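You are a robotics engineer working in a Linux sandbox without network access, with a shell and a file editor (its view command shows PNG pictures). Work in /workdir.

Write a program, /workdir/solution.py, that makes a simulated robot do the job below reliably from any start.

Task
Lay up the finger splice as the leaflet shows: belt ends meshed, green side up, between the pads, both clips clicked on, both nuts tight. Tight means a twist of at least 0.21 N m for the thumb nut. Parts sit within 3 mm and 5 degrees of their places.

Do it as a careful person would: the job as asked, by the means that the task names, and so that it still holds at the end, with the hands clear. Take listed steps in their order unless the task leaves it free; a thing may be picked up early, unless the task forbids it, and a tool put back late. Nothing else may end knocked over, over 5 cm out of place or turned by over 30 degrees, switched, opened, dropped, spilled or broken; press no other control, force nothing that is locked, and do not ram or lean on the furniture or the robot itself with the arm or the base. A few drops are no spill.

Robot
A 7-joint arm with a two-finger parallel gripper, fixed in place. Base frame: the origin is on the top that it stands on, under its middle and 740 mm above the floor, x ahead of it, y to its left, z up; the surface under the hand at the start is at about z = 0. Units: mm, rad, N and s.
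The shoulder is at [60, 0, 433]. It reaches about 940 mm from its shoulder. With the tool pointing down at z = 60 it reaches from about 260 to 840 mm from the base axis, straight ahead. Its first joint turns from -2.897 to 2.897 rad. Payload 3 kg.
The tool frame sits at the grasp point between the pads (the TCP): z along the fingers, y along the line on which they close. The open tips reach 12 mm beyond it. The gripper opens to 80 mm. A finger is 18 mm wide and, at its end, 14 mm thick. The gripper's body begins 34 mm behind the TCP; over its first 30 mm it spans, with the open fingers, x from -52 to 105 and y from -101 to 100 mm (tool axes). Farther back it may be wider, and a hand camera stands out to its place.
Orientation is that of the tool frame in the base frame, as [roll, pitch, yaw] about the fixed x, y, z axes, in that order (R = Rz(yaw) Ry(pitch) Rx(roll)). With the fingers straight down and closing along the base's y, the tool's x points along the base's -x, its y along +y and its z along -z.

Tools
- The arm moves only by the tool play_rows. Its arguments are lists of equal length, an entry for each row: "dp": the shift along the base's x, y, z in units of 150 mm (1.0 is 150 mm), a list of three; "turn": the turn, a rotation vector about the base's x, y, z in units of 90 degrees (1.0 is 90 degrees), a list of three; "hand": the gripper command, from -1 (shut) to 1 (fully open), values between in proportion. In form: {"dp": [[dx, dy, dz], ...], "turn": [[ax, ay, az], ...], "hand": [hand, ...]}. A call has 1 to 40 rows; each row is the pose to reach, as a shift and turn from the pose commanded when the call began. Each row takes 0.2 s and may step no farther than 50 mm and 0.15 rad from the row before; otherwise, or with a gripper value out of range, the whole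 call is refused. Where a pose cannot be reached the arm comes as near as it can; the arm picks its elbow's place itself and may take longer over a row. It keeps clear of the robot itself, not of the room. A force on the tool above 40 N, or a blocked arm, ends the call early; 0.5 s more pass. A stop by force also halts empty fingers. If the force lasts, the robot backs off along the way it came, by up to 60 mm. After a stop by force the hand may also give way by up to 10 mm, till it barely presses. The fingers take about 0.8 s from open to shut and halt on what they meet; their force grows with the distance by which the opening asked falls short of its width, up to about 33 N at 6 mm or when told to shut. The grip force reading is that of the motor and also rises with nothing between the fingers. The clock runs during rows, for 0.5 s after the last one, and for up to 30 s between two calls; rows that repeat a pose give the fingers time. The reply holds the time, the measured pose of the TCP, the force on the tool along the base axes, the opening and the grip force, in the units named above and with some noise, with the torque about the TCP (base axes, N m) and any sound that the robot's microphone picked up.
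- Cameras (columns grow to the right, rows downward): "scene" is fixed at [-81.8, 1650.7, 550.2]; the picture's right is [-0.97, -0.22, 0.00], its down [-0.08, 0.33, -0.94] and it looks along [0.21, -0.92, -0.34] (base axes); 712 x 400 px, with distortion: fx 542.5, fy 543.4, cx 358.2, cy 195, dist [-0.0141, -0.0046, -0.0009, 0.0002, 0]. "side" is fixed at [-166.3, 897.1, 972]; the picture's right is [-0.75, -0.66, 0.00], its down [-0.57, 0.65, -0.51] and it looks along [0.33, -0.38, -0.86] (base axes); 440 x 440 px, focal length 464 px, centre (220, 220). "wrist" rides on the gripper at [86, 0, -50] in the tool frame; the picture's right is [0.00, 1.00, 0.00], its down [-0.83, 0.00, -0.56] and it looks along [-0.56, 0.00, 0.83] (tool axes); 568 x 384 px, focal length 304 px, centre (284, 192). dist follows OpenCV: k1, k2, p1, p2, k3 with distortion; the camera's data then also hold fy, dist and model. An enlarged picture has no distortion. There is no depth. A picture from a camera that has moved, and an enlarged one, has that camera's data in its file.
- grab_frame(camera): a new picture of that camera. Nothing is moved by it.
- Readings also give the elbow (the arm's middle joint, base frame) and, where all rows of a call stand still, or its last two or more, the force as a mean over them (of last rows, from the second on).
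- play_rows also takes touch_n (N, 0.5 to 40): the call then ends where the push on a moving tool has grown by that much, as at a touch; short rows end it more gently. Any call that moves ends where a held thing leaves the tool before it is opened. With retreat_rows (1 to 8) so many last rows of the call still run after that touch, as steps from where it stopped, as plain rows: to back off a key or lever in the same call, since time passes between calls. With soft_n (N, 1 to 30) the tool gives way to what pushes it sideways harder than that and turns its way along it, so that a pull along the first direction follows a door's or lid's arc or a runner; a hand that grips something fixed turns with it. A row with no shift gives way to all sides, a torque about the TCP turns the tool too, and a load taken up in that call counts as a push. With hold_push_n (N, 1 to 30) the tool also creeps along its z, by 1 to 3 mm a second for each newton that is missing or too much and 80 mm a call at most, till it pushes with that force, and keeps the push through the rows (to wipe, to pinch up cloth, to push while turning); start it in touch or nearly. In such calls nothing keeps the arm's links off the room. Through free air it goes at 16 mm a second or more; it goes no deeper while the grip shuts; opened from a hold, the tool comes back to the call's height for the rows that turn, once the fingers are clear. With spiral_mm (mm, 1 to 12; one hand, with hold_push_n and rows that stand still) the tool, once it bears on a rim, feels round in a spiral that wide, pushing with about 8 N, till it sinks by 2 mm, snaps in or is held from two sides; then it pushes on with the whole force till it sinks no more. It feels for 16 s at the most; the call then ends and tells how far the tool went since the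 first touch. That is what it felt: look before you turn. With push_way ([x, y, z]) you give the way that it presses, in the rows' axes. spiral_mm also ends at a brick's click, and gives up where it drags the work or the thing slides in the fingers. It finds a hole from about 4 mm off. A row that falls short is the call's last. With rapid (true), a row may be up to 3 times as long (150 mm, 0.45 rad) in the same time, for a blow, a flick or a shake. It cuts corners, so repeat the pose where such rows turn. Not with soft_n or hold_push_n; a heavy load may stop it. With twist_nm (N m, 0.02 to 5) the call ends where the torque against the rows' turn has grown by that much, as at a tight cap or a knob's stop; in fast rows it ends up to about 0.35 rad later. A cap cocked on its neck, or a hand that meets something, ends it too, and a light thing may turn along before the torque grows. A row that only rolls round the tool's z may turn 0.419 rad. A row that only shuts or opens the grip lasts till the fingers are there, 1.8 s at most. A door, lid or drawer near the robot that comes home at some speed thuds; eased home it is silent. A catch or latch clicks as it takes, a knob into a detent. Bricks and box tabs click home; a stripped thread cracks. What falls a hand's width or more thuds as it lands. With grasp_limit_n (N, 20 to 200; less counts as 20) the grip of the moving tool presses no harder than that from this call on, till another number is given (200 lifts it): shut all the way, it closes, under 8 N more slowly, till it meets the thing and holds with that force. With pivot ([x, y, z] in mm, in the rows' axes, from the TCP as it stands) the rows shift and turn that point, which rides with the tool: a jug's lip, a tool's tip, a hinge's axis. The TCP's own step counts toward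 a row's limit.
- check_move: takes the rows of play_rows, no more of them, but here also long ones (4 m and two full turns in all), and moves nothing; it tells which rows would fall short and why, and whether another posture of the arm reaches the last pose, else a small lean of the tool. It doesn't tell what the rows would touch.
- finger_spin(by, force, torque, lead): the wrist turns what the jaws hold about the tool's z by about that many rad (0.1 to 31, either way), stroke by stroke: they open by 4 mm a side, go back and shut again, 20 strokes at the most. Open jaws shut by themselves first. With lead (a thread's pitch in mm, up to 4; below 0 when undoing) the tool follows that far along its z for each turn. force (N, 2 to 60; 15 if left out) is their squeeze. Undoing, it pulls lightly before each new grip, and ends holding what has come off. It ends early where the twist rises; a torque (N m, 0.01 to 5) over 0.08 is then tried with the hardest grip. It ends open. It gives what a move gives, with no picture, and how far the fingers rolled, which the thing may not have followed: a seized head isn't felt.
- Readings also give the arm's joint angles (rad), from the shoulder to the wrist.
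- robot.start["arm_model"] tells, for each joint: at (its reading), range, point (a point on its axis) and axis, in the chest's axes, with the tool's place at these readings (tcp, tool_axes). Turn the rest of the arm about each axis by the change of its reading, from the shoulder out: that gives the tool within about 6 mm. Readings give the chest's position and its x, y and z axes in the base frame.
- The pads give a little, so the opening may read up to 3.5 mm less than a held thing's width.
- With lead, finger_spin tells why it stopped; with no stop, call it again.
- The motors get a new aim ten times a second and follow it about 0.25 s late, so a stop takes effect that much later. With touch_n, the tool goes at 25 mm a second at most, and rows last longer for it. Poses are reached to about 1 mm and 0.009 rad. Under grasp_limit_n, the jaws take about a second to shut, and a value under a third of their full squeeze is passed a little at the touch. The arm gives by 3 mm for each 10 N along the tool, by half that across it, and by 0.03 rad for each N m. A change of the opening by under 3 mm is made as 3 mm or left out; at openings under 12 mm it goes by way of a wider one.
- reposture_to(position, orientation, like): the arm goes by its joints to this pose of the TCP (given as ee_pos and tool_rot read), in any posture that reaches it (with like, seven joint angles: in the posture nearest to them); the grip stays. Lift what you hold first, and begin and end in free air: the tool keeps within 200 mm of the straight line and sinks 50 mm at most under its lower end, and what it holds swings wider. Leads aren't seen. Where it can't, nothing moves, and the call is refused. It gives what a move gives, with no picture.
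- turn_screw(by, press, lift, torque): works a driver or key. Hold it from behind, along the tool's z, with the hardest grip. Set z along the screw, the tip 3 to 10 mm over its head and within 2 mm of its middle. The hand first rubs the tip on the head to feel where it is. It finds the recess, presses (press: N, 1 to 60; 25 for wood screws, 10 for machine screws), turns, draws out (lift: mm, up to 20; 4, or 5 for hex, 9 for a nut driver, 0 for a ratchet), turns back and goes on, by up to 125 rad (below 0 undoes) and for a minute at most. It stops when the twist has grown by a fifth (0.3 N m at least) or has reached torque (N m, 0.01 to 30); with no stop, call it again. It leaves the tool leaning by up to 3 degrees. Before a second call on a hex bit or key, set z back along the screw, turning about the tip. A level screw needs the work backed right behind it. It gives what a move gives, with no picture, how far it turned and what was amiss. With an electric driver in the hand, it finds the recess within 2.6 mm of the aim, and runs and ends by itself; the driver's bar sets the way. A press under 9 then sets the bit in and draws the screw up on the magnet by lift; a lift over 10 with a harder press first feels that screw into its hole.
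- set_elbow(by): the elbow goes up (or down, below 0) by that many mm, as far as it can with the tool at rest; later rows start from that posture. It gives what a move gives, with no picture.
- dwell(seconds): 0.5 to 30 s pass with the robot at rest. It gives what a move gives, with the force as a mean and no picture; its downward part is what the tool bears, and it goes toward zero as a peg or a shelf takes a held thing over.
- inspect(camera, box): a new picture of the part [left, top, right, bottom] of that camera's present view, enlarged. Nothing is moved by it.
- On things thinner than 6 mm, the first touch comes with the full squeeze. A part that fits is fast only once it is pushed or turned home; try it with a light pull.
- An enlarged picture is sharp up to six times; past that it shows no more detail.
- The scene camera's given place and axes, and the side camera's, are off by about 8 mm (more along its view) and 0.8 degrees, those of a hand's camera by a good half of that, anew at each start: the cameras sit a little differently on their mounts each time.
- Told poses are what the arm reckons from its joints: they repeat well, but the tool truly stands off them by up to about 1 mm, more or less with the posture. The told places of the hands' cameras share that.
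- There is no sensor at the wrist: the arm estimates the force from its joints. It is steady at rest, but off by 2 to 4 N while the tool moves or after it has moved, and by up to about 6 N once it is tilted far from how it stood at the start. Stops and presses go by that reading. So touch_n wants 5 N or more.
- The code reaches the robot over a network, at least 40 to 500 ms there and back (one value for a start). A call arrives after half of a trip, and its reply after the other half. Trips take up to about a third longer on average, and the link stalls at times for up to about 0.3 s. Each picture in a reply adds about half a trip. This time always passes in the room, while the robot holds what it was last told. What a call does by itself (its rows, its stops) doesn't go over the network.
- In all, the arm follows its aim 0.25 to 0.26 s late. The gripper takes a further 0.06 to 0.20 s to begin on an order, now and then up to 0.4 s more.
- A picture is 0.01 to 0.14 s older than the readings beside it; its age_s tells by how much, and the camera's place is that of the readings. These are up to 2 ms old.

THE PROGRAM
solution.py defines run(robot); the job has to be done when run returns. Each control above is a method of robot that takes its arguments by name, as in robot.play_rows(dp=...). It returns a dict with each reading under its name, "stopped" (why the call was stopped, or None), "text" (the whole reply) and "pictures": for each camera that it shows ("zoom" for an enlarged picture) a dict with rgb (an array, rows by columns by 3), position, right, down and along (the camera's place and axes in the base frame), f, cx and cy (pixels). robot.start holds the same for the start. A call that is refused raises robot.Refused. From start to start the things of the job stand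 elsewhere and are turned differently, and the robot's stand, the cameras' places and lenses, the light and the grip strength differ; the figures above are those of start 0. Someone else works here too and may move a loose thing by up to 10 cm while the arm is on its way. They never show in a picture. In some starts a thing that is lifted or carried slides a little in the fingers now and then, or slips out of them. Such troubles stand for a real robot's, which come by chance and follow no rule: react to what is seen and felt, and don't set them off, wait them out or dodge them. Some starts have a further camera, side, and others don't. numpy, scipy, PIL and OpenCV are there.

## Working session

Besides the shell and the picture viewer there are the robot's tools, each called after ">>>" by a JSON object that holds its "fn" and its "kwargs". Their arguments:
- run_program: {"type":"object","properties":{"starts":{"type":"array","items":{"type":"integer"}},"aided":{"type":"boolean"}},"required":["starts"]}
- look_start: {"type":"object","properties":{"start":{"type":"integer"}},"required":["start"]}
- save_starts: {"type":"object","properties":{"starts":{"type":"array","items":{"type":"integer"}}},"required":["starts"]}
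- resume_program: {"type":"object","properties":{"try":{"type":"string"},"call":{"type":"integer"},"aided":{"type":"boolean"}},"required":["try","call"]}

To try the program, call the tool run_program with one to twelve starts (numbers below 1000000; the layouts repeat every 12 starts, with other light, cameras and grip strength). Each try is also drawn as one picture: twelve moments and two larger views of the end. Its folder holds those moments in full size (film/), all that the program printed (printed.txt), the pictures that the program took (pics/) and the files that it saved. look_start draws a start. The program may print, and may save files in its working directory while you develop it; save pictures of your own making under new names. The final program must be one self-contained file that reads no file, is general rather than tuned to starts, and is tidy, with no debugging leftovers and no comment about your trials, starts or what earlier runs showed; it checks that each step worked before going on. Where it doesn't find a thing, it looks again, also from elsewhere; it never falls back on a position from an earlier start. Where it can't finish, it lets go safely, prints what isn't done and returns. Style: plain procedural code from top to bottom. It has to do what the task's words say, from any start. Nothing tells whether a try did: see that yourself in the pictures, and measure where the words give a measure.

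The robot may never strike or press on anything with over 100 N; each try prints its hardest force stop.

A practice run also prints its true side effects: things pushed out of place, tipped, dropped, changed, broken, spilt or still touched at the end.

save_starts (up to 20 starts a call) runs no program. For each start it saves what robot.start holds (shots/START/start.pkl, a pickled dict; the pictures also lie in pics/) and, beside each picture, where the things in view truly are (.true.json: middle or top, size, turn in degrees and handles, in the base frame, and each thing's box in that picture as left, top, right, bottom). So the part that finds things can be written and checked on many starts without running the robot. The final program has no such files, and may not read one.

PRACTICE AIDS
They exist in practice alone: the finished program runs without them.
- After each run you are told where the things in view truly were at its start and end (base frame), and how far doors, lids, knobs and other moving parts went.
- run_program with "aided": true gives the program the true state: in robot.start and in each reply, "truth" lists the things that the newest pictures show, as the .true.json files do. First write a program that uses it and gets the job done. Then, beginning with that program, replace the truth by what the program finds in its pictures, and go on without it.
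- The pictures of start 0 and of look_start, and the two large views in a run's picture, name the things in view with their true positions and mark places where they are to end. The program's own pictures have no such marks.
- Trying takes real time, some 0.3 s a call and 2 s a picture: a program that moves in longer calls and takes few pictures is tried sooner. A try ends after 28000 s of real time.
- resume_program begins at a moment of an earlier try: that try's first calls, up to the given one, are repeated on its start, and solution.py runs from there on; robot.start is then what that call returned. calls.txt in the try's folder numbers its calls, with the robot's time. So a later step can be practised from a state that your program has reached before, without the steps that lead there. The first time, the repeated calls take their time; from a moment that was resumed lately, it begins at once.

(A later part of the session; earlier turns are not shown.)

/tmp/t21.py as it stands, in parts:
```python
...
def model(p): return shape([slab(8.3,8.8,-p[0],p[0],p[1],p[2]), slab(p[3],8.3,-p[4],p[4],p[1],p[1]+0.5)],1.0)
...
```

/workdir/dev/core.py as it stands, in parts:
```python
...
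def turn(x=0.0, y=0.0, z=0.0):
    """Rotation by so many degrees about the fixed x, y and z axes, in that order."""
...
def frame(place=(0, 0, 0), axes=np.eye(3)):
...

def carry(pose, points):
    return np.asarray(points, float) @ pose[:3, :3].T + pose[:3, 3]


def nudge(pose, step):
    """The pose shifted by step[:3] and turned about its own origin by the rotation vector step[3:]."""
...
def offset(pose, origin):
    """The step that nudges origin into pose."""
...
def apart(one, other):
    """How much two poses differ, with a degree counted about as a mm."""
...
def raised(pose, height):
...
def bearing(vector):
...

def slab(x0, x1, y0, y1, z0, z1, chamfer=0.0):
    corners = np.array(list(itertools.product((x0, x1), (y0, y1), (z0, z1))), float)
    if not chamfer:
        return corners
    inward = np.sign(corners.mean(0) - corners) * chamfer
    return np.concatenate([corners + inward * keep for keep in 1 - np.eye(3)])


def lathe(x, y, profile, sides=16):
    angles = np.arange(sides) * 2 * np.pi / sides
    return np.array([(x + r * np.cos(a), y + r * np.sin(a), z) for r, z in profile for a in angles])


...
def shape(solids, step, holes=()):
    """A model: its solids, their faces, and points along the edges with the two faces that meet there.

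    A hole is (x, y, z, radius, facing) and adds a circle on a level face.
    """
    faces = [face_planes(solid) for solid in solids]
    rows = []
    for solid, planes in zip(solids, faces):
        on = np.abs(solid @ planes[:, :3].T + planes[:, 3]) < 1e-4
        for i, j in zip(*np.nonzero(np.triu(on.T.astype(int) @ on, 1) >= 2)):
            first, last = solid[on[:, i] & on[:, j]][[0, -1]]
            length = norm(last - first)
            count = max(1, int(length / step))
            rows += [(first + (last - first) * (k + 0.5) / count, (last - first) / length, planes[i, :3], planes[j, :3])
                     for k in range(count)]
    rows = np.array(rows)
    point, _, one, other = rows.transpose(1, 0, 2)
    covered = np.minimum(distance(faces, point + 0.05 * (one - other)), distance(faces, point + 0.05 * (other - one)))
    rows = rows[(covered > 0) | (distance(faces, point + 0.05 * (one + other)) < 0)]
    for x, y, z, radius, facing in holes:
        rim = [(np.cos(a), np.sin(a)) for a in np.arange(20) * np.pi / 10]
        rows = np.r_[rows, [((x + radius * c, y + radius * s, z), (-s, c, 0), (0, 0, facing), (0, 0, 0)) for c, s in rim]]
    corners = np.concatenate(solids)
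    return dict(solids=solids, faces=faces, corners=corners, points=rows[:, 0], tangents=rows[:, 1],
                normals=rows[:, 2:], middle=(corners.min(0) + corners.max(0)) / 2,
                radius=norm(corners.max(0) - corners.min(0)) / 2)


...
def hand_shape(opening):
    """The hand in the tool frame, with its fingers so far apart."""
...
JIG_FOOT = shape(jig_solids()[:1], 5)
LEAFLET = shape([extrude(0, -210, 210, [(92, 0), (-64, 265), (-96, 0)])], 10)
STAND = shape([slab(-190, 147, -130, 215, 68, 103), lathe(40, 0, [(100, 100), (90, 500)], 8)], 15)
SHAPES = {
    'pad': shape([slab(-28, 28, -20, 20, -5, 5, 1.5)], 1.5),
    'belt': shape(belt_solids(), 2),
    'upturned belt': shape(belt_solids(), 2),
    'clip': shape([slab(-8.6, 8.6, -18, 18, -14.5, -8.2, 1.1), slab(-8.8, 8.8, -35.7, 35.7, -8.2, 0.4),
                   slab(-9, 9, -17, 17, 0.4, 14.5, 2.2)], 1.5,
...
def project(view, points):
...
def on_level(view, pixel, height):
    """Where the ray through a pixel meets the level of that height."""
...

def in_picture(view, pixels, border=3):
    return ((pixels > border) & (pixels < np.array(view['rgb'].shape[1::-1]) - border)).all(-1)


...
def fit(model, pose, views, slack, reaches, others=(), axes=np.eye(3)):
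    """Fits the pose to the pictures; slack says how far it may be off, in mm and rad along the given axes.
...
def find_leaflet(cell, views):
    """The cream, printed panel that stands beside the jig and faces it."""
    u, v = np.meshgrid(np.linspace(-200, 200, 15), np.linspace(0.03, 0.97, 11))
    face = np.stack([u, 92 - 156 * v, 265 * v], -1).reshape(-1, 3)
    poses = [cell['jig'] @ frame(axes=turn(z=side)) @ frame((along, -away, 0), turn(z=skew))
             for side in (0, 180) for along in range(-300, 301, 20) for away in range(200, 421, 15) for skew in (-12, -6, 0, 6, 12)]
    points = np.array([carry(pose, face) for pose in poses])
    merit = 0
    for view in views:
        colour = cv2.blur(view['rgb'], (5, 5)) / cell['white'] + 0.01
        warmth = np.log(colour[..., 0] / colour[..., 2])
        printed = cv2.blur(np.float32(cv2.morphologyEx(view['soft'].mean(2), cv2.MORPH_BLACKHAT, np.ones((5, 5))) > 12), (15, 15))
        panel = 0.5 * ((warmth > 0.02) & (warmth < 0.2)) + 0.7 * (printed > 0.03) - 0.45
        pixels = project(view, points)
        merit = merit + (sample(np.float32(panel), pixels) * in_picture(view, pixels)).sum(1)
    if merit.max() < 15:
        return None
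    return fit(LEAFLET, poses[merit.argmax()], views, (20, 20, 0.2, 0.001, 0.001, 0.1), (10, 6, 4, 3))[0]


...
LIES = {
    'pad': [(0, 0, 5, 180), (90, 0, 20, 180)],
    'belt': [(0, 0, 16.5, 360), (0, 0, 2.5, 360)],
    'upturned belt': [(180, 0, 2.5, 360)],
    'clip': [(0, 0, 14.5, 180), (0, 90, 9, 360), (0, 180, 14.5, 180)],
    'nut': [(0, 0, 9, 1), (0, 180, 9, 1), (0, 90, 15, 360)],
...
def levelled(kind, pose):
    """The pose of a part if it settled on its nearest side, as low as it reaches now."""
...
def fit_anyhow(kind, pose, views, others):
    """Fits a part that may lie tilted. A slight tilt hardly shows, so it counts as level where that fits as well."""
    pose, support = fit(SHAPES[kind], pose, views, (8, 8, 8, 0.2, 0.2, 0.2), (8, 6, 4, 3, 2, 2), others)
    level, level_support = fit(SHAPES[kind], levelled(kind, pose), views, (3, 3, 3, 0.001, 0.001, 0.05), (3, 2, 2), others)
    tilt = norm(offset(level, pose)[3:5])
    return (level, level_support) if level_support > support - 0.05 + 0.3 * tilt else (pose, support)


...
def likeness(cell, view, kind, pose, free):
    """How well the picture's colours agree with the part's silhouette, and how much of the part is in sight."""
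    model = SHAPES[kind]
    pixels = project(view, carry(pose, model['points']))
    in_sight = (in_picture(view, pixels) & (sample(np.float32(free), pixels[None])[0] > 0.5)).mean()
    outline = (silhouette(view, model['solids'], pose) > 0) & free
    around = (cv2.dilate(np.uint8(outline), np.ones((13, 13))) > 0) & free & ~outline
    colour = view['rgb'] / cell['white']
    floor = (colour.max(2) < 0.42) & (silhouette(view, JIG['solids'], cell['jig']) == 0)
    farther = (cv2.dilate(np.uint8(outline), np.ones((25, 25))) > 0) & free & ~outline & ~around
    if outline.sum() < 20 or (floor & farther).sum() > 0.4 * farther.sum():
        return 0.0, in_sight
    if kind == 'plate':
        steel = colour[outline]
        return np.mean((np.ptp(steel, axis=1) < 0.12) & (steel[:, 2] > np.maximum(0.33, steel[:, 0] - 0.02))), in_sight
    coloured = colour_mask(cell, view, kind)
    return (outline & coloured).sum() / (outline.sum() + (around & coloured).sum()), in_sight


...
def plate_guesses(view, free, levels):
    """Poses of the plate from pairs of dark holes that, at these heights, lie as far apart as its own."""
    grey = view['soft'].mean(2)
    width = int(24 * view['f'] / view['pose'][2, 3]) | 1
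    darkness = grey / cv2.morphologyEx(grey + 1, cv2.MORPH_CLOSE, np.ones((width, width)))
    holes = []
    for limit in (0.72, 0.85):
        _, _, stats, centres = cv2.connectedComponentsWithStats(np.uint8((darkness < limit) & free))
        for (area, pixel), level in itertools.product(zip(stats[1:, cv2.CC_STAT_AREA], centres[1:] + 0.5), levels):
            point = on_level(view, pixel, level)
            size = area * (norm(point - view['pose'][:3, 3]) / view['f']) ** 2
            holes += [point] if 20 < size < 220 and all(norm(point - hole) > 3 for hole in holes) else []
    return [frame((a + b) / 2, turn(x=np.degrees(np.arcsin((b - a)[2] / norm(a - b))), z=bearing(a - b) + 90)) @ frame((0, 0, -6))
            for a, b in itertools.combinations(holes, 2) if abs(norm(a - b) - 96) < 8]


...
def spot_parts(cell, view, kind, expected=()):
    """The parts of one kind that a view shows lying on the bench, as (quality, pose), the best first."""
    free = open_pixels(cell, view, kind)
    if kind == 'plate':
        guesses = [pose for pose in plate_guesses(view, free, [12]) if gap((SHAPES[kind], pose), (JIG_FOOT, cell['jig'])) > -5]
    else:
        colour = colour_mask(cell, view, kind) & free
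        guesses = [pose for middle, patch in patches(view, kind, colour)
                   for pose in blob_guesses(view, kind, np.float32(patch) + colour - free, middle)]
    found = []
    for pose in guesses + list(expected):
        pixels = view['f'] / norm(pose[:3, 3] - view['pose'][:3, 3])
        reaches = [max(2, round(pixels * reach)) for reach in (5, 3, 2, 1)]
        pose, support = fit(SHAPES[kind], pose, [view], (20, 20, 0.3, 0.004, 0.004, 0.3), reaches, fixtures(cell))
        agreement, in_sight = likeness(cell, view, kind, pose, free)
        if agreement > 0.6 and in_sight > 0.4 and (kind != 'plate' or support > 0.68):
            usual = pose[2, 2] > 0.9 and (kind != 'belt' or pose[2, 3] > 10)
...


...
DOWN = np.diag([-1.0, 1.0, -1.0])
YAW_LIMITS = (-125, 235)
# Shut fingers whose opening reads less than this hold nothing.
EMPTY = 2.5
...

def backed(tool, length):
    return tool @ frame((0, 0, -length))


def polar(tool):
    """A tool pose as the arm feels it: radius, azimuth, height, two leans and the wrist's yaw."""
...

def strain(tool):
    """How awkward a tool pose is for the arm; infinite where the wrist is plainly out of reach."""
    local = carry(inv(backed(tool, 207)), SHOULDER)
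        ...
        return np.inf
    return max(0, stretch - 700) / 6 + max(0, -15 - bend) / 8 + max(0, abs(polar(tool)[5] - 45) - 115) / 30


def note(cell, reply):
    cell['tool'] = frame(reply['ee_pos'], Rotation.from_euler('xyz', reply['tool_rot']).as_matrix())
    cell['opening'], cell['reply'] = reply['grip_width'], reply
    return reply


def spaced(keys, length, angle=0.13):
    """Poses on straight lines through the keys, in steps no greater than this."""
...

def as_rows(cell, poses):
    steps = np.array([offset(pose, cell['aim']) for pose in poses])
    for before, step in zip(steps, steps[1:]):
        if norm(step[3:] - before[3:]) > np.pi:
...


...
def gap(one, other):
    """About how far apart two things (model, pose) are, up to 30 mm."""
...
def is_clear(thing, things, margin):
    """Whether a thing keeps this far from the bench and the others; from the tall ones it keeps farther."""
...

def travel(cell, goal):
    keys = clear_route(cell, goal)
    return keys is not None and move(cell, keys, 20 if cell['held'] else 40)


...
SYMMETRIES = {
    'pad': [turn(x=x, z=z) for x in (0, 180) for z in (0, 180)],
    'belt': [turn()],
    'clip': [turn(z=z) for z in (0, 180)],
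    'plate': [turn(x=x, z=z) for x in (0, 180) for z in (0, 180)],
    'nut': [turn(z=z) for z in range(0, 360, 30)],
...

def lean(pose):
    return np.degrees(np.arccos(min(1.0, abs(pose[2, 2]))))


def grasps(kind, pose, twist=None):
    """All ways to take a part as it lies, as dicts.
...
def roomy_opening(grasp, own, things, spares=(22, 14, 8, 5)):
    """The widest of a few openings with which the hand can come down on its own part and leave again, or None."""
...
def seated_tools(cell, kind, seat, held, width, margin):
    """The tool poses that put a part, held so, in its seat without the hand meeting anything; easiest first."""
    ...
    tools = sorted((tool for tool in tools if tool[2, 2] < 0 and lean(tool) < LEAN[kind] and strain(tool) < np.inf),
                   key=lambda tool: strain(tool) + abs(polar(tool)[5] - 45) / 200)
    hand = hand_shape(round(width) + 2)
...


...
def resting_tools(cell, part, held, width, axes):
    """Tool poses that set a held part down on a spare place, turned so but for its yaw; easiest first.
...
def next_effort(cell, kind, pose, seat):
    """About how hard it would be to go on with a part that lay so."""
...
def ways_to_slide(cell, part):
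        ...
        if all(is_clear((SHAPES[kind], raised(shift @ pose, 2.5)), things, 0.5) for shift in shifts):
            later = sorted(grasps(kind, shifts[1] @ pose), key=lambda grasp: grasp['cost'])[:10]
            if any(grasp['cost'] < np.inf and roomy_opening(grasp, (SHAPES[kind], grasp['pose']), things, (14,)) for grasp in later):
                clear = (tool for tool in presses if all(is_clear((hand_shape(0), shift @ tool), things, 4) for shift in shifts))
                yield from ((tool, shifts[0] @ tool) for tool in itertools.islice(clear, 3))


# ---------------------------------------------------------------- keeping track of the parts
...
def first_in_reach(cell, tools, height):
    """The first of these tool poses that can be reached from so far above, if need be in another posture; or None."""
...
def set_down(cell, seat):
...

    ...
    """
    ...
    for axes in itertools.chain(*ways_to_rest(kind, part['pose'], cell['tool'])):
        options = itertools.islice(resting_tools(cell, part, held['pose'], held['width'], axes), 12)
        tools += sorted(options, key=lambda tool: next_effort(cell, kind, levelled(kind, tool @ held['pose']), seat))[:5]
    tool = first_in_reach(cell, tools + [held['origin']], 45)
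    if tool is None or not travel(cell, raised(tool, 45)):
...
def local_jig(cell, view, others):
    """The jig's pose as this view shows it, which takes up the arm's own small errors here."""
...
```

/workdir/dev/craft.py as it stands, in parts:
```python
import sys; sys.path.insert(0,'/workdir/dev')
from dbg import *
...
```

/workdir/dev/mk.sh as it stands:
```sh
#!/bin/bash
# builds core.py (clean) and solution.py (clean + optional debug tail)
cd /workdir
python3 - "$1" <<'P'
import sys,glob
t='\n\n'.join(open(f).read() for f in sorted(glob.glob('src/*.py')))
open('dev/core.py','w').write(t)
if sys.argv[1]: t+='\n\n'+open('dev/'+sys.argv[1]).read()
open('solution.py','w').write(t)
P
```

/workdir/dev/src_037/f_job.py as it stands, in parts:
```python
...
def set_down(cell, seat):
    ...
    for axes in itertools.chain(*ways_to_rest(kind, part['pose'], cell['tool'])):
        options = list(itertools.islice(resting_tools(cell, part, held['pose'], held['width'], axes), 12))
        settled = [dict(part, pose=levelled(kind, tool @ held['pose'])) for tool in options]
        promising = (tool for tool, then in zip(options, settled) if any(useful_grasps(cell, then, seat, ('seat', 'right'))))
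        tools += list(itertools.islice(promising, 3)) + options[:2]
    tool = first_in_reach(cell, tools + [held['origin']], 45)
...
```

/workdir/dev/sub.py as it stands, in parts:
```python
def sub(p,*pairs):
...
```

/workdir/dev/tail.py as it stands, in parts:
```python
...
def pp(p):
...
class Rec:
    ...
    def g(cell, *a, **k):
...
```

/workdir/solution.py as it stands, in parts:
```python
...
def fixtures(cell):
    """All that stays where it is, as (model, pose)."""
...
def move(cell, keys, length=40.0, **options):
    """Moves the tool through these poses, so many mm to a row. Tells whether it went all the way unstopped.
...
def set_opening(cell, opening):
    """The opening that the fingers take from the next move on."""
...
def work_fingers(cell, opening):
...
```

```bash
cd /workdir; awk 'length>120{print FILENAME":"FNR": "$0}' src/*.py; cat dev/sub.py
```

```text
src/a_geometry.py:120:         rows = np.r_[rows, [((x + radius * c, y + radius * s, z), (-s, c, 0), (0, 0, facing), (0, 0, 0)) for c, s in rim]]
src/b_vision.py:65:     keep = np.nonzero(((facing[:, 0] != facing[:, 1]) | (facing[:, 0] & sharp)) & in_picture(view, project(view, points)))[0]
src/b_vision.py:189:              for side in (0, 180) for along in range(-300, 301, 20) for away in range(200, 421, 15) for skew in (-12, -6, 0, 6, 12)]
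src/b_vision.py:195:         printed = cv2.blur(np.float32(cv2.morphologyEx(view['soft'].mean(2), cv2.MORPH_BLACKHAT, np.ones((5, 5))) > 12), (15, 15))
src/b_vision.py:235:     level, level_support = fit(SHAPES[kind], levelled(kind, pose), views, (3, 3, 3, 0.001, 0.001, 0.05), (3, 2, 2), others)
src/b_vision.py:247:     """Where a loose part could show: not behind the fingers, the stand or the leaflet, nor on a laid part of like colour."""
src/b_vision.py:279:     _, labels, stats, centres = cv2.connectedComponentsWithStats(cv2.morphologyEx(np.uint8(colour), cv2.MORPH_CLOSE, np.ones((3, 3))))
src/b_vision.py:283:         share = stats[label, cv2.CC_STAT_AREA] * (norm(point - view['pose'][:3, 3]) / view['f'] / SHAPES[kind]['radius']) ** 2
src/b_vision.py:308:             trials.append((merit.max(), yaw, frame(np.array([column - 30, 30 - row, 0]) * (eye[2] - height) / small['f']) @ pose))
src/b_vision.py:323:             clues.append((view, outline[::1 + len(outline) // 60], cv2.distanceTransform(np.uint8(~colour), cv2.DIST_L2, 5)))
src/b_vision.py:335:     middles = np.array([[on_level(view, outline.mean(0), level) for view, outline, _ in clues] for level in range(5, 90, 5)])
src/b_vision.py:337:     starts = [frame(middle, turn(roll, pitch, yaw)) for roll, pitch, _, span in LIES[kind] for yaw in range(0, span, 45)]
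src/b_vision.py:338:     fits = [(least_squares(misfit, np.zeros(6), args=(start,), x_scale=(1, 1, 1, 0.03, 0.03, 0.03), loss='soft_l1', max_nfev=40), start)
src/b_vision.py:355:     return [frame((a + b) / 2, turn(x=np.degrees(np.arcsin((b - a)[2] / norm(a - b))), z=bearing(a - b) + 90)) @ frame((0, 0, -6))
src/b_vision.py:370:         guesses = [pose for pose in plate_guesses(view, free, [12]) if gap((SHAPES[kind], pose), (JIG_FOOT, cell['jig'])) > -5]
src/b_vision.py:401:         agreement, in_sight = np.mean([likeness(scene, view, kind, pose, free) for view, free in zip(views, frees)], axis=0)
src/c_arm.py:30:     return np.array([norm(flat), bearing(flat), tool[2, 3], lean[0], lean[1], (yaw - YAW_LIMITS[0]) % 360 + YAW_LIMITS[0]])
src/c_arm.py:73:     return dict(dp=(steps[:, :3] / 150).tolist(), turn=(steps[:, 3:] / (np.pi / 2)).tolist(), hand=[cell['hand']] * len(poses))
src/c_arm.py:121:         reply = note(cell, cell['robot'].reposture_to(position=tool[:3, 3].tolist(), orientation=orientation, like=like))
src/c_arm.py:153:         near = norm(carry(pose, model['middle']) - carry(place, other['middle'])) < model['radius'] + other['radius'] + 30
src/c_arm.py:182:         if all(is_clear((model, tool @ pose), things, 8) for tool in keys[:1] + spaced(keys[:-1], 20, 0.2) for model, pose in moving):
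src/d_survey.py:40:         errors = [offset(tool @ mount @ seen, jig) / ((1, 1, 1, 0.012, 0.012, 0.003) * np.array(norm(seen[:3, 3]) / 700))
src/d_survey.py:61:     for x, y, yaw, pitch, away in ((0, 0, 0, -30, 420), (0, 30, 90, -10, 300), (-40, 0, 150, 10, 260), (60, 0, 90, -25, 170),
src/e_plan.py:6:     'pad': [((0, y, 0), 0, 56, abs(y) / 5) for y in (0, -9, 9)] + [((x, 0, 0), 1, 40, 10 + abs(x) / 10) for x in (0, -16, 16)],
src/e_plan.py:7:     'belt': [((x, 0, 0), 1, 40, abs(x + 6) / 20) for x in (-6, 9, 23, -25)] + [((x, 0, 0), 1, 40, 12) for x in (38, -62)],
src/e_plan.py:8:     'clip': [((0, 0, 9.5), 1, 34, 0), ((0, 0, 11.5), 1, 34, 1), ((0, 0, 13.5), 1, 34, 12), ((0, 0, -4), 1, 72, 13), ((0, 0, 7.5), 0, 18, 10)]
src/e_plan.py:58:             result.append(dict(tool=tool, pose=pose, width=width, twist=twist, rough=rough, final=cost < 10, cost=cost + effort))
src/e_plan.py:90:     ring = place + np.array([(r * np.cos(a), r * np.sin(a), 0) for r in (20, 45, 70) for a in np.arange(12) * np.pi / 6])
src/e_plan.py:117:         poses = sorted((raised(frame(place), drop) @ pose for pose in resting), key=lambda pose: abs(polar(pose @ inv(held))[5] - 45))
src/e_plan.py:181:             if any(grasp['cost'] < np.inf and roomy_opening(grasp, (SHAPES[kind], grasp['pose']), things, (14,)) for grasp in later):
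src/e_plan.py:182:                 clear = (tool for tool in presses if all(is_clear((hand_shape(0), shift @ tool), things, 4) for shift in shifts))
src/f_job.py:11:     return min((pose @ frame(axes=symmetry) for symmetry in SYMMETRIES[kind]), key=lambda same: norm(offset(same, like)[3:]))
src/f_job.py:121:         others = sorted(grasps(part['kind'], part['pose'], grasp['twist']), key=lambda other: apart(other['tool'], grasp['tool']))
src/f_job.py:138:             cell['held'] = dict(kind=part['kind'], pose=inv(cell['tool']) @ grasp['pose'], width=grasp['width'], origin=tool)
src/f_job.py:150:     best, best_support = fit(model, tool @ held['pose'], [view], (1, 1, 0.15, 0.005, 0.003, 0.02), (6, 4, 2, 2), axes=tool[:3, :3])
src/f_job.py:193:         tools += sorted(options, key=lambda tool: next_effort(cell, kind, levelled(kind, tool @ held['pose']), seat))[:5]
src/f_job.py:221:     """Brings the held part over its seat, by its pose and the jig's in one picture. Gives the tool pose that seats it."""
src/f_job.py:234:         before, tool = tool, local_jig(cell, view, [(SHAPES[kind], view['tool'] @ held['pose'])]) @ seat @ inv(held['pose'])
src/f_job.py:253:         tool = first_in_reach(cell, list(itertools.islice(seated_tools(cell, kind, seat, held['pose'], held['width'], -1.5), 3)), 55)
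src/f_job.py:273:     """Pushes the clip down onto its pins; if it stands on their tops, it feels for them. Tells whether it snapped on."""
src/f_job.py:408:     cell['mount'] = inv(cell['tool']) @ frame(picture['position'], np.c_[picture['right'], picture['down'], picture['along']])
def sub(p,*pairs):
    p='/workdir/'+p
    t=open(p).read()
    for a,b in zip(pairs[::2],pairs[1::2]):
        assert t.count(a)==1,(p,a,t.count(a))
        t=t.replace(a,b)
    open(p,'w').write(t)
```

```bash
cd /workdir; cp -r src dev/src_041; cat > /tmp/tidy.py <<'P'
import sys; sys.path.insert(0,'/workdir/dev')
from sub import sub
sub('src/a_geometry.py',
"""        rim = [(np.cos(a), np.sin(a)) for a in np.arange(20) * np.pi / 10]
        rows = np.r_[rows, [((x + radius * c, y + radius * s, z), (-s, c, 0), (0, 0, facing), (0, 0, 0)) for c, s in rim]]
""",
"""        rim = [((x + radius * np.cos(a), y + radius * np.sin(a), z), (-np.sin(a), np.cos(a), 0), (0, 0, facing), (0, 0, 0))
               for a in np.arange(20) * np.pi / 10]
        rows = np.r_[rows, rim]
""".replace("""rim = [((x + radius * np.cos(a), y + radius * np.sin(a), z), (-np.sin(a), np.cos(a), 0), (0, 0, facing), (0, 0, 0))
               for a in np.arange(20) * np.pi / 10]""","""rim = [((x + radius * c, y + radius * s, z), (-s, c, 0), (0, 0, facing), (0, 0, 0))
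               for c, s in ((np.cos(a), np.sin(a)) for a in np.arange(20) * np.pi / 10)]"""),
'''def carry(pose, points):
''','''def carry(pose, points):
    """Points given in the pose's own frame, as they lie outside it."""
''',
'''def slab(x0, x1, y0, y1, z0, z1, chamfer=0.0):
''','''def slab(x0, x1, y0, y1, z0, z1, chamfer=0.0):
    """A box; like every solid, it is given by its corners."""
''',
'''def lathe(x, y, profile, sides=16):
''','''def lathe(x, y, profile, sides=16):
    """An upright round solid, from a profile of (radius, height)."""
''',
)
sub('src/b_vision.py',
"""    keep = np.nonzero(((facing[:, 0] != facing[:, 1]) | (facing[:, 0] & sharp)) & in_picture(view, project(view, points)))[0]
""",
"""    showing = (facing[:, 0] != facing[:, 1]) | (facing[:, 0] & sharp)
    keep = np.nonzero(showing & in_picture(view, project(view, points)))[0]
""",
"""    poses = [cell['jig'] @ frame(axes=turn(z=side)) @ frame((along, -away, 0), turn(z=skew))
             for side in (0, 180) for along in range(-300, 301, 20) for away in range(200, 421, 15) for skew in (-12, -6, 0, 6, 12)]
""",
"""    places = itertools.product((0, 180), range(-300, 301, 20), range(200, 421, 15), (-12, -6, 0, 6, 12))
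    poses = [cell['jig'] @ frame(axes=turn(z=side)) @ frame((along, -away, 0), turn(z=skew))
             for side, along, away, skew in places]
""",
"""        printed = cv2.blur(np.float32(cv2.morphologyEx(view['soft'].mean(2), cv2.MORPH_BLACKHAT, np.ones((5, 5))) > 12), (15, 15))
""",
"""        strokes = cv2.morphologyEx(view['soft'].mean(2), cv2.MORPH_BLACKHAT, np.ones((5, 5))) > 12
        printed = cv2.blur(np.float32(strokes), (15, 15))
""",
"""    pose, support = fit(SHAPES[kind], pose, views, (8, 8, 8, 0.2, 0.2, 0.2), (8, 6, 4, 3, 2, 2), others)
    level, level_support = fit(SHAPES[kind], levelled(kind, pose), views, (3, 3, 3, 0.001, 0.001, 0.05), (3, 2, 2), others)
""",
"""    model = SHAPES[kind]
    pose, support = fit(model, pose, views, (8, 8, 8, 0.2, 0.2, 0.2), (8, 6, 4, 3, 2, 2), others)
    level, level_support = fit(model, levelled(kind, pose), views, (3, 3, 3, 0.001, 0.001, 0.05), (3, 2, 2), others)
""",
'''"""Where a loose part could show: not behind the fingers, the stand or the leaflet, nor on a laid part of like colour."""''',
'''"""Where a loose part could show: not behind fingers, stand or leaflet, nor on a laid part of like colour."""''',
"""    _, labels, stats, centres = cv2.connectedComponentsWithStats(cv2.morphologyEx(np.uint8(colour), cv2.MORPH_CLOSE, np.ones((3, 3))))
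""",
"""    closed = cv2.morphologyEx(np.uint8(colour), cv2.MORPH_CLOSE, np.ones((3, 3)))
    _, labels, stats, centres = cv2.connectedComponentsWithStats(closed)
""",
"""        share = stats[label, cv2.CC_STAT_AREA] * (norm(point - view['pose'][:3, 3]) / view['f'] / SHAPES[kind]['radius']) ** 2
""",
"""        share = stats[label, cv2.CC_STAT_AREA] * (pixel_size(view, point) / SHAPES[kind]['radius']) ** 2
""",
"""            size = area * (norm(point - view['pose'][:3, 3]) / view['f']) ** 2
""",
"""            size = area * pixel_size(view, point) ** 2
""",
"""        pixels = view['f'] / norm(pose[:3, 3] - view['pose'][:3, 3])
        reaches = [max(2, round(pixels * reach)) for reach in (5, 3, 2, 1)]
""",
"""        reaches = [max(2, round(reach / pixel_size(view, pose[:3, 3]))) for reach in (5, 3, 2, 1)]
""",
"""def in_picture(view, pixels, border=3):
""",
'''def pixel_size(view, point):
    """How many mm a pixel spans at that point."""
    return norm(point - view['pose'][:3, 3]) / view['f']


def in_picture(view, pixels, border=3):
''',
"""            trials.append((merit.max(), yaw, frame(np.array([column - 30, 30 - row, 0]) * (eye[2] - height) / small['f']) @ pose))
""",
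"""            shift = np.array([column - 30, 30 - row, 0]) * (eye[2] - height) / small['f']
            trials.append((merit.max(), yaw, frame(shift) @ pose))
""",
"""            clues.append((view, outline[::1 + len(outline) // 60], cv2.distanceTransform(np.uint8(~colour), cv2.DIST_L2, 5)))
""",
"""            outside = cv2.distanceTransform(np.uint8(~colour), cv2.DIST_L2, 5)
            clues.append((view, outline[::1 + len(outline) // 60], outside))
""",
"""    middles = np.array([[on_level(view, outline.mean(0), level) for view, outline, _ in clues] for level in range(5, 90, 5)])
    middle = middles[np.ptp(middles, axis=1).sum(1).argmin()].mean(0)
    starts = [frame(middle, turn(roll, pitch, yaw)) for roll, pitch, _, span in LIES[kind] for yaw in range(0, span, 45)]
    fits = [(least_squares(misfit, np.zeros(6), args=(start,), x_scale=(1, 1, 1, 0.03, 0.03, 0.03), loss='soft_l1', max_nfev=40), start)
            for start in starts]
    return [nudge(start, result.x) for result, start in sorted(fits, key=lambda pair: pair[0].cost)[:5]]
""",
"""    middles = np.array([[on_level(view, outline.mean(0), level) for view, outline, _ in clues]
                        for level in range(5, 90, 5)])
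    middle = middles[np.ptp(middles, axis=1).sum(1).argmin()].mean(0)
    fits = []
    for roll, pitch, _, span in LIES[kind]:
        for yaw in range(0, span, 45):
            start = frame(middle, turn(roll, pitch, yaw))
            result = least_squares(misfit, np.zeros(6), args=(start,), x_scale=(1, 1, 1, 0.03, 0.03, 0.03),
                                   loss='soft_l1', max_nfev=40)
            fits.append((result.cost, nudge(start, result.x)))
    return [pose for _, pose in sorted(fits, key=lambda pair: pair[0])[:5]]
""",
"""    return [frame((a + b) / 2, turn(x=np.degrees(np.arcsin((b - a)[2] / norm(a - b))), z=bearing(a - b) + 90)) @ frame((0, 0, -6))
            for a, b in itertools.combinations(holes, 2) if abs(norm(a - b) - 96) < 8]
""",
"""    tops = [frame((a + b) / 2, turn(x=np.degrees(np.arcsin((b - a)[2] / norm(a - b))), z=bearing(a - b) + 90))
            for a, b in itertools.combinations(holes, 2) if abs(norm(a - b) - 96) < 8]
    return [top @ frame((0, 0, -6)) for top in tops]
""",
"""        guesses = [pose for pose in plate_guesses(view, free, [12]) if gap((SHAPES[kind], pose), (JIG_FOOT, cell['jig'])) > -5]
""",
"""        guesses = [pose for pose in plate_guesses(view, free, [12])
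                   if gap((SHAPES[kind], pose), (JIG_FOOT, cell['jig'])) > -5]
""",
"""        agreement, in_sight = np.mean([likeness(scene, view, kind, pose, free) for view, free in zip(views, frees)], axis=0)
""",
"""        likenesses = [likeness(scene, view, kind, pose, free) for view, free in zip(views, frees)]
        agreement, in_sight = np.mean(likenesses, axis=0)
""",
)
sub('src/c_arm.py',
"""    return np.array([norm(flat), bearing(flat), tool[2, 3], lean[0], lean[1], (yaw - YAW_LIMITS[0]) % 360 + YAW_LIMITS[0]])
""",
"""    return np.array([norm(flat), bearing(flat), tool[2, 3], lean[0], lean[1], (yaw - LEAST_YAW) % 360 + LEAST_YAW])
""",
"YAW_LIMITS = (-125, 235)\n","# The wrist's yaw counts from here, so that no move turns it through its end stop.\nLEAST_YAW = -125\n",
"""    return dict(dp=(steps[:, :3] / 150).tolist(), turn=(steps[:, 3:] / (np.pi / 2)).tolist(), hand=[cell['hand']] * len(poses))
""",
"""    return dict(dp=(steps[:, :3] / 150).tolist(), turn=(steps[:, 3:] / (np.pi / 2)).tolist(),
                hand=[cell['hand']] * len(poses))
""",
"""        reply = note(cell, cell['robot'].reposture_to(position=tool[:3, 3].tolist(), orientation=orientation, like=like))
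    except cell['robot'].Refused:
        return False
""",
"""        reply = cell['robot'].reposture_to(position=tool[:3, 3].tolist(), orientation=orientation, like=like)
    except cell['robot'].Refused:
        return False
    note(cell, reply)
""",
"""        near = norm(carry(pose, model['middle']) - carry(place, other['middle'])) < model['radius'] + other['radius'] + 30
        if near and gap(thing, (other, place)) < (12 if other is LEAFLET else 5 if other is STAND else margin):
            return False
""",
"""        between = norm(carry(pose, model['middle']) - carry(place, other['middle'])) - model['radius'] - other['radius']
        if between < 30 and gap(thing, (other, place)) < (12 if other is LEAFLET else 5 if other is STAND else margin):
            return False
""",
"""        if all(is_clear((model, tool @ pose), things, 8) for tool in keys[:1] + spaced(keys[:-1], 20, 0.2) for model, pose in moving):
""",
"""        tools = keys[:1] + spaced(keys[:-1], 20, 0.2)
        if all(is_clear((model, tool @ pose), things, 8) for tool in tools for model, pose in moving):
""",
'''def backed(tool, length):
''','''def backed(tool, length):
    """The tool pose drawn back along its fingers."""
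''',
'''def note(cell, reply):
''','''def note(cell, reply):
    """Keeps a reply's readings."""
''',
'''def as_rows(cell, poses):
''','''def as_rows(cell, poses):
    """These poses as the arguments of play_rows."""
''',
'''def travel(cell, goal):
''','''def travel(cell, goal):
    """Goes to the goal by a clear way. Tells whether it got there."""
''',
)
sub('src/d_survey.py',
"""        errors = [offset(tool @ mount @ seen, jig) / ((1, 1, 1, 0.012, 0.012, 0.003) * np.array(norm(seen[:3, 3]) / 700))
                  for tool, seen in sightings]
""",
"""        errors = [offset(tool @ mount @ seen, jig) / (1, 1, 1, 0.012, 0.012, 0.003) * 700 / norm(seen[:3, 3])
                  for tool, seen in sightings]
""",
"""    for x, y, yaw, pitch, away in ((0, 0, 0, -30, 420), (0, 30, 90, -10, 300), (-40, 0, 150, 10, 260), (60, 0, 90, -25, 170),
                                   (0, -30, -80, -30, 330), (-50, 0, -90, 5, 170), (0, 0, 0, 0, 200)):
""",
"""    for x, y, yaw, pitch, away in ((0, 0, 0, -30, 420), (0, 30, 90, -10, 300), (-40, 0, 150, 10, 260),
                                   (60, 0, 90, -25, 170), (0, -30, -80, -30, 330), (-50, 0, -90, 5, 170),
                                   (0, 0, 0, 0, 200)):
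""",
)
sub('src/e_plan.py',
"""    'pad': [((0, y, 0), 0, 56, abs(y) / 5) for y in (0, -9, 9)] + [((x, 0, 0), 1, 40, 10 + abs(x) / 10) for x in (0, -16, 16)],
    'belt': [((x, 0, 0), 1, 40, abs(x + 6) / 20) for x in (-6, 9, 23, -25)] + [((x, 0, 0), 1, 40, 12) for x in (38, -62)],
    'clip': [((0, 0, 9.5), 1, 34, 0), ((0, 0, 11.5), 1, 34, 1), ((0, 0, 13.5), 1, 34, 12), ((0, 0, -4), 1, 72, 13), ((0, 0, 7.5), 0, 18, 10)]
            + [((0, y, 0), 2, 29, 10 + abs(y) / 10) for y in (0, -9, 9)] + [((0, y, -4), 2, 9, 13) for y in (-29, 29)]
            + [((0, y, -4), 0, 17.4, 13) for y in (-29, 29)],
    'plate': [((0, y, 0), 0, 50, abs(y) / 8) for y in (0, -18, 18)] + [((0, y, 0), 0, 50, 12) for y in (-40, 40)],
    'nut': [((0, 0, 3), 1, 29.5, 0), ((0, 0, 7), 1, 29.5, 11)],
""",
"""    'pad': [*(((0, y, 0), 0, 56, abs(y) / 5) for y in (0, -9, 9)),
            *(((x, 0, 0), 1, 40, 10 + abs(x) / 10) for x in (0, -16, 16))],
    'belt': [*(((x, 0, 0), 1, 40, abs(x + 6) / 20) for x in (-6, 9, 23, -25)),
             *(((x, 0, 0), 1, 40, 12) for x in (38, -62))],
    'clip': [((0, 0, 9.5), 1, 34, 0), ((0, 0, 11.5), 1, 34, 1), ((0, 0, 13.5), 1, 34, 12),
             ((0, 0, -4), 1, 72, 13), ((0, 0, 7.5), 0, 18, 10),
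             *(((0, y, 0), 2, 29, 10 + abs(y) / 10) for y in (0, -9, 9)),
             *(((0, y, -4), 2, 9, 13) for y in (-29, 29)),
             *(((0, y, -4), 0, 17.4, 13) for y in (-29, 29))],
    'plate': [*(((0, y, 0), 0, 50, abs(y) / 8) for y in (0, -18, 18)),
              *(((0, y, 0), 0, 50, 12) for y in (-40, 40))],
    'nut': [((0, 0, 3), 1, 29.5, 0), ((0, 0, 7), 1, 29.5, 11)],
""",
"""            result.append(dict(tool=tool, pose=pose, width=width, twist=twist, rough=rough, final=cost < 10, cost=cost + effort))
""",
"""            result.append(dict(tool=tool, pose=pose, width=width, twist=twist, rough=rough, final=cost < 10,
                               cost=cost + effort))
""",
"""    ring = place + np.array([(r * np.cos(a), r * np.sin(a), 0) for r in (20, 45, 70) for a in np.arange(12) * np.pi / 6])
""",
"""    ring = place + lathe(0, 0, [(20, 0), (45, 0), (70, 0)], 12)
""",
"""        poses = sorted((raised(frame(place), drop) @ pose for pose in resting), key=lambda pose: abs(polar(pose @ inv(held))[5] - 45))
        for pose in poses[:8]:
""",
"""        poses = [raised(frame(place), drop) @ pose for pose in resting]
        for pose in sorted(poses, key=lambda pose: wind_up(pose @ inv(held)))[:8]:
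""",
"""key=lambda tool: strain(tool) + abs(polar(tool)[5] - 45) / 200)""","""key=lambda tool: strain(tool) + wind_up(tool) / 200)""",
"""            later = sorted(grasps(kind, shifts[1] @ pose), key=lambda grasp: grasp['cost'])[:10]
            if any(grasp['cost'] < np.inf and roomy_opening(grasp, (SHAPES[kind], grasp['pose']), things, (14,)) for grasp in later):
                clear = (tool for tool in presses if all(is_clear((hand_shape(0), shift @ tool), things, 4) for shift in shifts))
""",
"""            later = sorted(grasps(kind, shifts[1] @ pose), key=lambda grasp: grasp['cost'])[:10]
            if any(roomy_opening(grasp, (SHAPES[kind], grasp['pose']), things, (14,))
                   for grasp in later if grasp['cost'] < np.inf):
                clear = (tool for tool in presses
                         if all(is_clear((hand_shape(0), shift @ tool), things, 4) for shift in shifts))
""",
'''def lean(pose):
''','''def lean(pose):
    """By how many degrees the pose's z is off the vertical."""
''',
)
sub('src/c_arm.py',
'''def strain(tool):
''','''def wind_up(tool):
    """By how many degrees the wrist is turned from the middle of its range."""
    return abs(polar(tool)[5] - 45)


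def strain(tool):
''',
"max(0, abs(polar(tool)[5] - 45) - 115) / 30","max(0, wind_up(tool) - 115) / 30")
sub('src/f_job.py',
"""    return min((pose @ frame(axes=symmetry) for symmetry in SYMMETRIES[kind]), key=lambda same: norm(offset(same, like)[3:]))
""",
"""    poses = [pose @ frame(axes=symmetry) for symmetry in SYMMETRIES[kind]]
    return min(poses, key=lambda same: norm(offset(same, like)[3:]))
""",
"""        others = sorted(grasps(part['kind'], part['pose'], grasp['twist']), key=lambda other: apart(other['tool'], grasp['tool']))
        for other in others[:1]:
            if other['width'] == grasp['width'] and apart(other['tool'], grasp['tool']) < 3 + attempt:
                return dict(grasp, tool=other['tool'], pose=other['pose'])
""",
"""        anew = min(grasps(part['kind'], part['pose'], grasp['twist']), default=None,
                   key=lambda other: apart(other['tool'], grasp['tool']))
        if anew and anew['width'] == grasp['width'] and apart(anew['tool'], grasp['tool']) < 3 + attempt:
            return dict(grasp, tool=anew['tool'], pose=anew['pose'])
""",
"""            cell['held'] = dict(kind=part['kind'], pose=inv(cell['tool']) @ grasp['pose'], width=grasp['width'], origin=tool)
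""",
"""            cell['held'] = dict(kind=part['kind'], pose=inv(cell['tool']) @ grasp['pose'], width=grasp['width'],
                                origin=tool)
""",
"""    best, best_support = fit(model, tool @ held['pose'], [view], (1, 1, 0.15, 0.005, 0.003, 0.02), (6, 4, 2, 2), axes=tool[:3, :3])
    best_support += 0.1
""",
"""    best, best_support = fit(model, tool @ held['pose'], [view], (1, 1, 0.15, 0.005, 0.003, 0.02), (6, 4, 2, 2),
                             axes=tool[:3, :3])
    # It counts as having slid only where that fits clearly better.
    best_support += 0.1
""",
"""        options = itertools.islice(resting_tools(cell, part, held['pose'], held['width'], axes), 12)
        tools += sorted(options, key=lambda tool: next_effort(cell, kind, levelled(kind, tool @ held['pose']), seat))[:5]
""",
"""        options = list(itertools.islice(resting_tools(cell, part, held['pose'], held['width'], axes), 12))
        options.sort(key=lambda tool: next_effort(cell, kind, levelled(kind, tool @ held['pose']), seat))
        tools += options[:5]
""",
'''"""Brings the held part over its seat, by its pose and the jig's in one picture. Gives the tool pose that seats it."""''',
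'''"""Brings the held part over its seat, seeing it and the jig in one picture. Gives the tool pose that seats it."""''',
"""        before, tool = tool, local_jig(cell, view, [(SHAPES[kind], view['tool'] @ held['pose'])]) @ seat @ inv(held['pose'])
""",
"""        jig = local_jig(cell, view, [(SHAPES[kind], view['tool'] @ held['pose'])])
        before, tool = tool, jig @ seat @ inv(held['pose'])
""",
"""        tool = first_in_reach(cell, list(itertools.islice(seated_tools(cell, kind, seat, held['pose'], held['width'], -1.5), 3)), 55)
""",
"""        options = seated_tools(cell, kind, seat, held['pose'], held['width'], -1.5)
        tool = first_in_reach(cell, list(itertools.islice(options, 3)), 55)
""",
'''"""Pushes the clip down onto its pins; if it stands on their tops, it feels for them. Tells whether it snapped on."""''',
'''"""Pushes the clip down onto its pins, feeling for them if it stands on their tops. Tells whether it snapped on."""''',
"""    cell['mount'] = inv(cell['tool']) @ frame(picture['position'], np.c_[picture['right'], picture['down'], picture['along']])
""",
"""    camera = frame(picture['position'], np.c_[picture['right'], picture['down'], picture['along']])
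    cell['mount'] = inv(cell['tool']) @ camera
""",
)
P
python3 /tmp/tidy.py; awk 'length>120{print FILENAME":"FNR": "$0}' src/*.py; grep -n YAW_LIMITS src/*.py dev/*.py | head; dev/mk.sh tail.py; python3 -c "import solution"; wc -l dev/core.py
```

```text
dev/core.py:610:YAW_LIMITS = (-125, 235)
dev/core.py:635:    return np.array([norm(flat), bearing(flat), tool[2, 3], lean[0], lean[1], (yaw - YAW_LIMITS[0]) % 360 + YAW_LIMITS[0]])
1588 dev/core.py
```

```bash
cd /workdir; ls; ls pics | head -40; ls dev; cat dev/resume.sh; cat dev/craft.py; tail -30 runs/040_start112/trace.txt | cut -c1-260; tail -5 runs/040_start112/calls.txt | cut -c1-200
```

```text
dev
pics
runs
shots
solution.py
src
start0
all_scene.png
all_side.png
all_wrist.png
m.png
m2.png
m3.png
ba0.py
ba1.py
ba2.py
base.py
cam.py
core.py
craft.pkl
craft.py
dbg.py
dims.py
f.sh
flip_028_start6.pkl
flip_028_start8.pkl
geo.py
mk.sh
resume.sh
src_020
src_021
src_026
src_037
src_040
src_041
sub.py
sum.sh
t_cal.py
t_leaf.py
t_survey.py
tail.py
tail_cal.py
tail_touch.py
tr.sh
trf.sh
truth.py
#!/bin/bash
# resume.sh RUN STEP : builds solution.py that resumes with the saved cell
cd /workdir; dev/mk.sh tail.py
d=$(ls -d runs/$1*); sed -i "s#^RESUME = None#RESUME = '/workdir/$d/cell_$2.pkl'#" solution.py; grep "STEP $2" $d/trace.txt
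import sys; sys.path.insert(0,'/workdir/dev')
from dbg import *
import os
# craft.py RUN CALL KIND x y z rx ry rz : resume with that part first, one step only
run,n,kind=sys.argv[1],int(sys.argv[2]),sys.argv[3]; v=list(map(float,sys.argv[4:10]))
L=load(run); c=pickle.loads(L[2][n]); P=frame(v[:3],turn(*v[3:]))
c['loose']=[dict(kind=kind,pose=P)]+[p for p in c['loose'] if norm(p['pose'][:2,3]-P[:2,3])>15]; c['held']=None
pickle.dump(c,open('/workdir/dev/craft.pkl','wb'))
os.system('cd /workdir; dev/mk.sh tail.py')
t=open('/workdir/solution.py').read().replace('RESUME = None',"RESUME = '/workdir/dev/craft.pkl'").replace('QUICK = False','QUICK = True').replace("STEPS[len(cell['laid']):]\n    def","STEPS[len(cell['laid']):][:1]\n    def")
open('/workdir/solution.py','w').write(t)
[224 421s]   ! play_rows stopped in row 8: TOUCH [0.9, 0.7, 1.5]
[224 421s] lower nut 7.5 [ 0.45  0.17  7.52 -0.22  0.27 -0.11] 
[225 486s]   ! finger_spin fingers rolled: 19.024 / strokes: 7 [0.0, -2.1, 1.2]
[229 558s]   ! finger_spin fingers rolled: 19.024 / strokes: 7 [-0.1, 0.2, 1.5]
[234 569s]   ! play_rows stopped in row 3: the torque grew by the amount asked; the commanded pose is now the measured one [0.7, -2.6, 3.8]
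[237 576s] resists_twist True 
[239 578s]   ! play_rows stopped in row 2: the torque grew by the amount asked; the commanded pose is now the measured one [-0.1, 2.2, 2.6]
[242 584s] resists_twist True 
[246 589s] is_seated True 
[246 589s] fit_part =========== nut done 
[246 589s] STEP 8 nut
[247 589s] choose_grasp nut polar [247.02 -59.41  16.88   4.99   8.67 150.05] w 29.5 open 52 cost 0.8 final False 
[249 594s] look_again True [ 185.6 -211.3    9. ][0.  0.  0.6] 
[252 600s] grip True opening 29.2 held [0.4 0.  7.9][169.9   0.  -90. ] 
[260 620s] set_down [343.3 279.5   9.3][0.  0.  0.8] 
[261 620s] choose_grasp nut polar [397.95  44.62  16.8    0.    -0.   -43.77] w 29.5 open 52 cost 0.0 final True 
[263 625s] look_again True [343.5 279.4   9.3][0.  0.  0.8] 
[266 631s] grip True opening 29.2 held [0.1 0.2 7. ][180.   -0.  179.9] 
[268 633s] check_hold True [-0.1  0.1  7. ][180.   -0.  179.9] sup 0.76 
[272 638s] check_hold True [-0.   0.   7.1][180.   -0.  179.9] sup 0.73 
[273 640s]   ! play_rows stopped in row 8: TOUCH [0.8, -0.7, 2.8]
[273 640s] lower nut 7.7 [ 0.04  0.41  7.69 -0.02 -0.02  0.15] 
[274 704s]   ! finger_spin fingers rolled: 19.548 / strokes: 7 [0.5, -1.2, 0.1]
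[278 780s]   ! finger_spin fingers rolled: 19.548 / strokes: 7 [0.0, 0.3, 2.4]
[283 792s]   ! play_rows stopped in row 2: the torque grew by the amount asked; the commanded pose is now the measured one [1.5, -0.9, 4.3]
[286 798s] resists_twist True 
[288 801s]   ! play_rows stopped in row 3: the torque grew by the amount asked; the commanded pose is now the measured one [1.2, -1.4, 1.3]
[291 807s] resists_twist True 
[295 812s] is_seated True 
[295 812s] fit_part =========== nut done (3.1s)
292 808.5 s play_rows
293 810.6 s play_rows
294 811.8 s play_rows
295 811.9 s grab_frame
296 814.0 s play_rows
```

```bash
cd /workdir; dev/resume.sh 040_start112 8; cat >> solution.py <<'P'

def fit_part(cell, kind, seat):
    import PIL.Image
    for y in (-48, 48):
        seat = frame((0, y, 62))
        part = dict(kind='nut', pose=cell['jig'] @ seat)
        cell['loose'] = []
        cell['laid'] = cell['laid'][:7]
        set_opening(cell, 52)
        gs = sorted([g for g in grasps('nut', part['pose']) if g['final'] and lean(g['tool']) < 1 and is_clear((hand_shape(52), g['tool']), fixtures(cell), 0.3)], key=lambda g: g['cost'] + wind_up(g['tool']) / 100)
        tool = gs[0]['tool']
        print(travel(cell, raised(tool, 60)), pp(tool))
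        move(cell, [tool], 6, touch_n=10)
        work_fingers(cell, 0)
        start = cell['aim']
        r0 = np.array(cell['reply']['ft_torque'])
        for a in (2, 4, 6, 8, 12, 16):
            move(cell, [start @ frame(axes=turn(z=a))] * 4)
            print(y, a, 'turned', np.degrees(offset(cell['tool'], start)[5]).round(1), 'torque', np.array(cell['reply']['ft_torque']) - r0, cell['reply']['grasp_force'])
        work_fingers(cell, 52)
        move(cell, [raised(start, 70)], 12)
    cell['wanted'] = ['nut']
P
```

```text
[246 589s] STEP 8 nut
```

>>> {"fn": "resume_program", "kwargs": {"try": "040_start112", "call": 296}}

```text
start 112: the program ran to its end; ended at 814 s after 0 calls; force stops 0; side effects: none; picture: runs/042_start112/film.png
truly, at the start (base frame, mm): fingered belt end middle [585.0, 331.0, 17.0], turned -146.0 degrees; silicone pad middle [256.0, -143.0, 5.0], turned -110.0 degrees; fingered belt end middle [626.0, 269.0, 17.0], turned -146.0 degrees; silicone pad middle [137.0, -175.0, 5.0], turned -143.0 degrees; pressure plate middle [445.0, -78.0, 6.0], turned -75.0 degrees; hold-down clip middle [623.0, 47.0, 9.0], turned -34.0 degrees; thumb nut middle [334.0, -225.0, 9.0], turned -170.0 degrees; hold-down clip middle [820.0, 270.0, 9.0], turned 16.0 degrees; thumb nut middle [186.0, -212.0, 9.0], turned 158.0 degrees; belt rest middle [613.0, 305.0, 7.0], turned -146.0 degrees
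truly, at the end (base frame, mm): fingered belt end middle [364.0, 38.0, 28.0], turned 45.0 degrees; fingered belt end middle [457.0, 132.0, 28.0], turned -135.0 degrees; silicone pad middle [410.0, 85.0, 36.0], turned -134.0 degrees; pressure plate middle [410.0, 85.0, 47.0], turned 45.0 degrees; hold-down clip middle [496.0, 171.0, 46.0], turned 45.0 degrees; thumb nut middle [444.0, 51.0, 62.0], turned -150.0 degrees; hold-down clip middle [324.0, -1.0, 46.0], turned 45.0 degrees; thumb nut middle [376.0, 119.0, 62.0], turned -152.0 degrees; belt rest middle [613.0, 305.0, 7.0], turned -146.0 degrees; leaflet middle [745.0, -93.0, 133.0], turned -138.0 degrees
Traceback (most recent call last):
  File "solution.py", line 1691, in run
    real_run(Rec(robot))
    ~~~~~~~~^^^^^^^^^^^^
  File "solution.py", line 1574, in run
    picture = robot.start['pictures']['wrist']
              ~~~~~~~~~~~~~~~~~~~~~~~^^^^^^^^^
KeyError: 'wrist'
```

>>> {"fn": "resume_program", "kwargs": {"try": "040_start112", "call": 295}}

```text
start 112: the program ran to its end; ended at 857 s after 23 calls; force stops 0; side effects: none; picture: runs/043_start112/film.png
truly, at the start (base frame, mm): fingered belt end middle [585.0, 331.0, 17.0], turned -146.0 degrees; silicone pad middle [256.0, -143.0, 5.0], turned -110.0 degrees; fingered belt end middle [626.0, 269.0, 17.0], turned -146.0 degrees; silicone pad middle [137.0, -175.0, 5.0], turned -143.0 degrees; pressure plate middle [445.0, -78.0, 6.0], turned -75.0 degrees; hold-down clip middle [623.0, 47.0, 9.0], turned -34.0 degrees; thumb nut middle [334.0, -225.0, 9.0], turned -170.0 degrees; hold-down clip middle [820.0, 270.0, 9.0], turned 16.0 degrees; thumb nut middle [186.0, -212.0, 9.0], turned 158.0 degrees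; belt rest middle [613.0, 305.0, 7.0], turned -146.0 degrees
truly, at the end (base frame, mm): fingered belt end middle [364.0, 38.0, 28.0], turned 45.0 degrees; fingered belt end middle [457.0, 132.0, 28.0], turned -135.0 degrees; silicone pad middle [410.0, 85.0, 36.0], turned -134.0 degrees; pressure plate middle [410.0, 85.0, 47.0], turned 45.0 degrees; hold-down clip middle [496.0, 171.0, 46.0], turned 45.0 degrees; thumb nut middle [444.0, 51.0, 62.0], turned -150.0 degrees; hold-down clip middle [324.0, -1.0, 46.0], turned 45.0 degrees; thumb nut middle [376.0, 119.0, 62.0], turned -152.0 degrees; belt rest middle [613.0, 305.0, 7.0], turned -146.0 degrees; leaflet middle [745.0, -93.0, 133.0], turned -138.0 degrees
False [444.2  50.8  69.6][-180.    0. -135.]
-48 2 turned -3.1 torque [-0.05 -0.07  0.1 ] 28.4
-48 4 turned -5.0 torque [-0.14  0.    0.1 ] 28.2
-48 6 turned -6.7 torque [-0.11 -0.05  0.06] 27.8
-48 8 turned -8.5 torque [-0.06 -0.09  0.12] 28.6
-48 12 turned -12.4 torque [-0.08  0.09  0.03] 28.4
-48 16 turned -16.4 torque [-0.13  0.    0.09] 28.0
True [376.3 118.7  69.5][-180.    0. -105.]
48 2 turned -2.1 torque [-0.09 -0.54  0.06] 38.5
48 4 turned -4.3 torque [ 0.04 -0.11  0.12] 37.8
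48 6 turned -5.9 torque [-0.11 -0.77 -0.09] 38.3
48 8 turned -8.0 torque [ 0.1  -0.11 -0.01] 38.5
48 12 turned -11.8 torque [-0.13 -0.74 -0.05] 37.9
48 16 turned -16.2 torque [0.26 0.07 0.01] 37.7
The splice is laid up.
```

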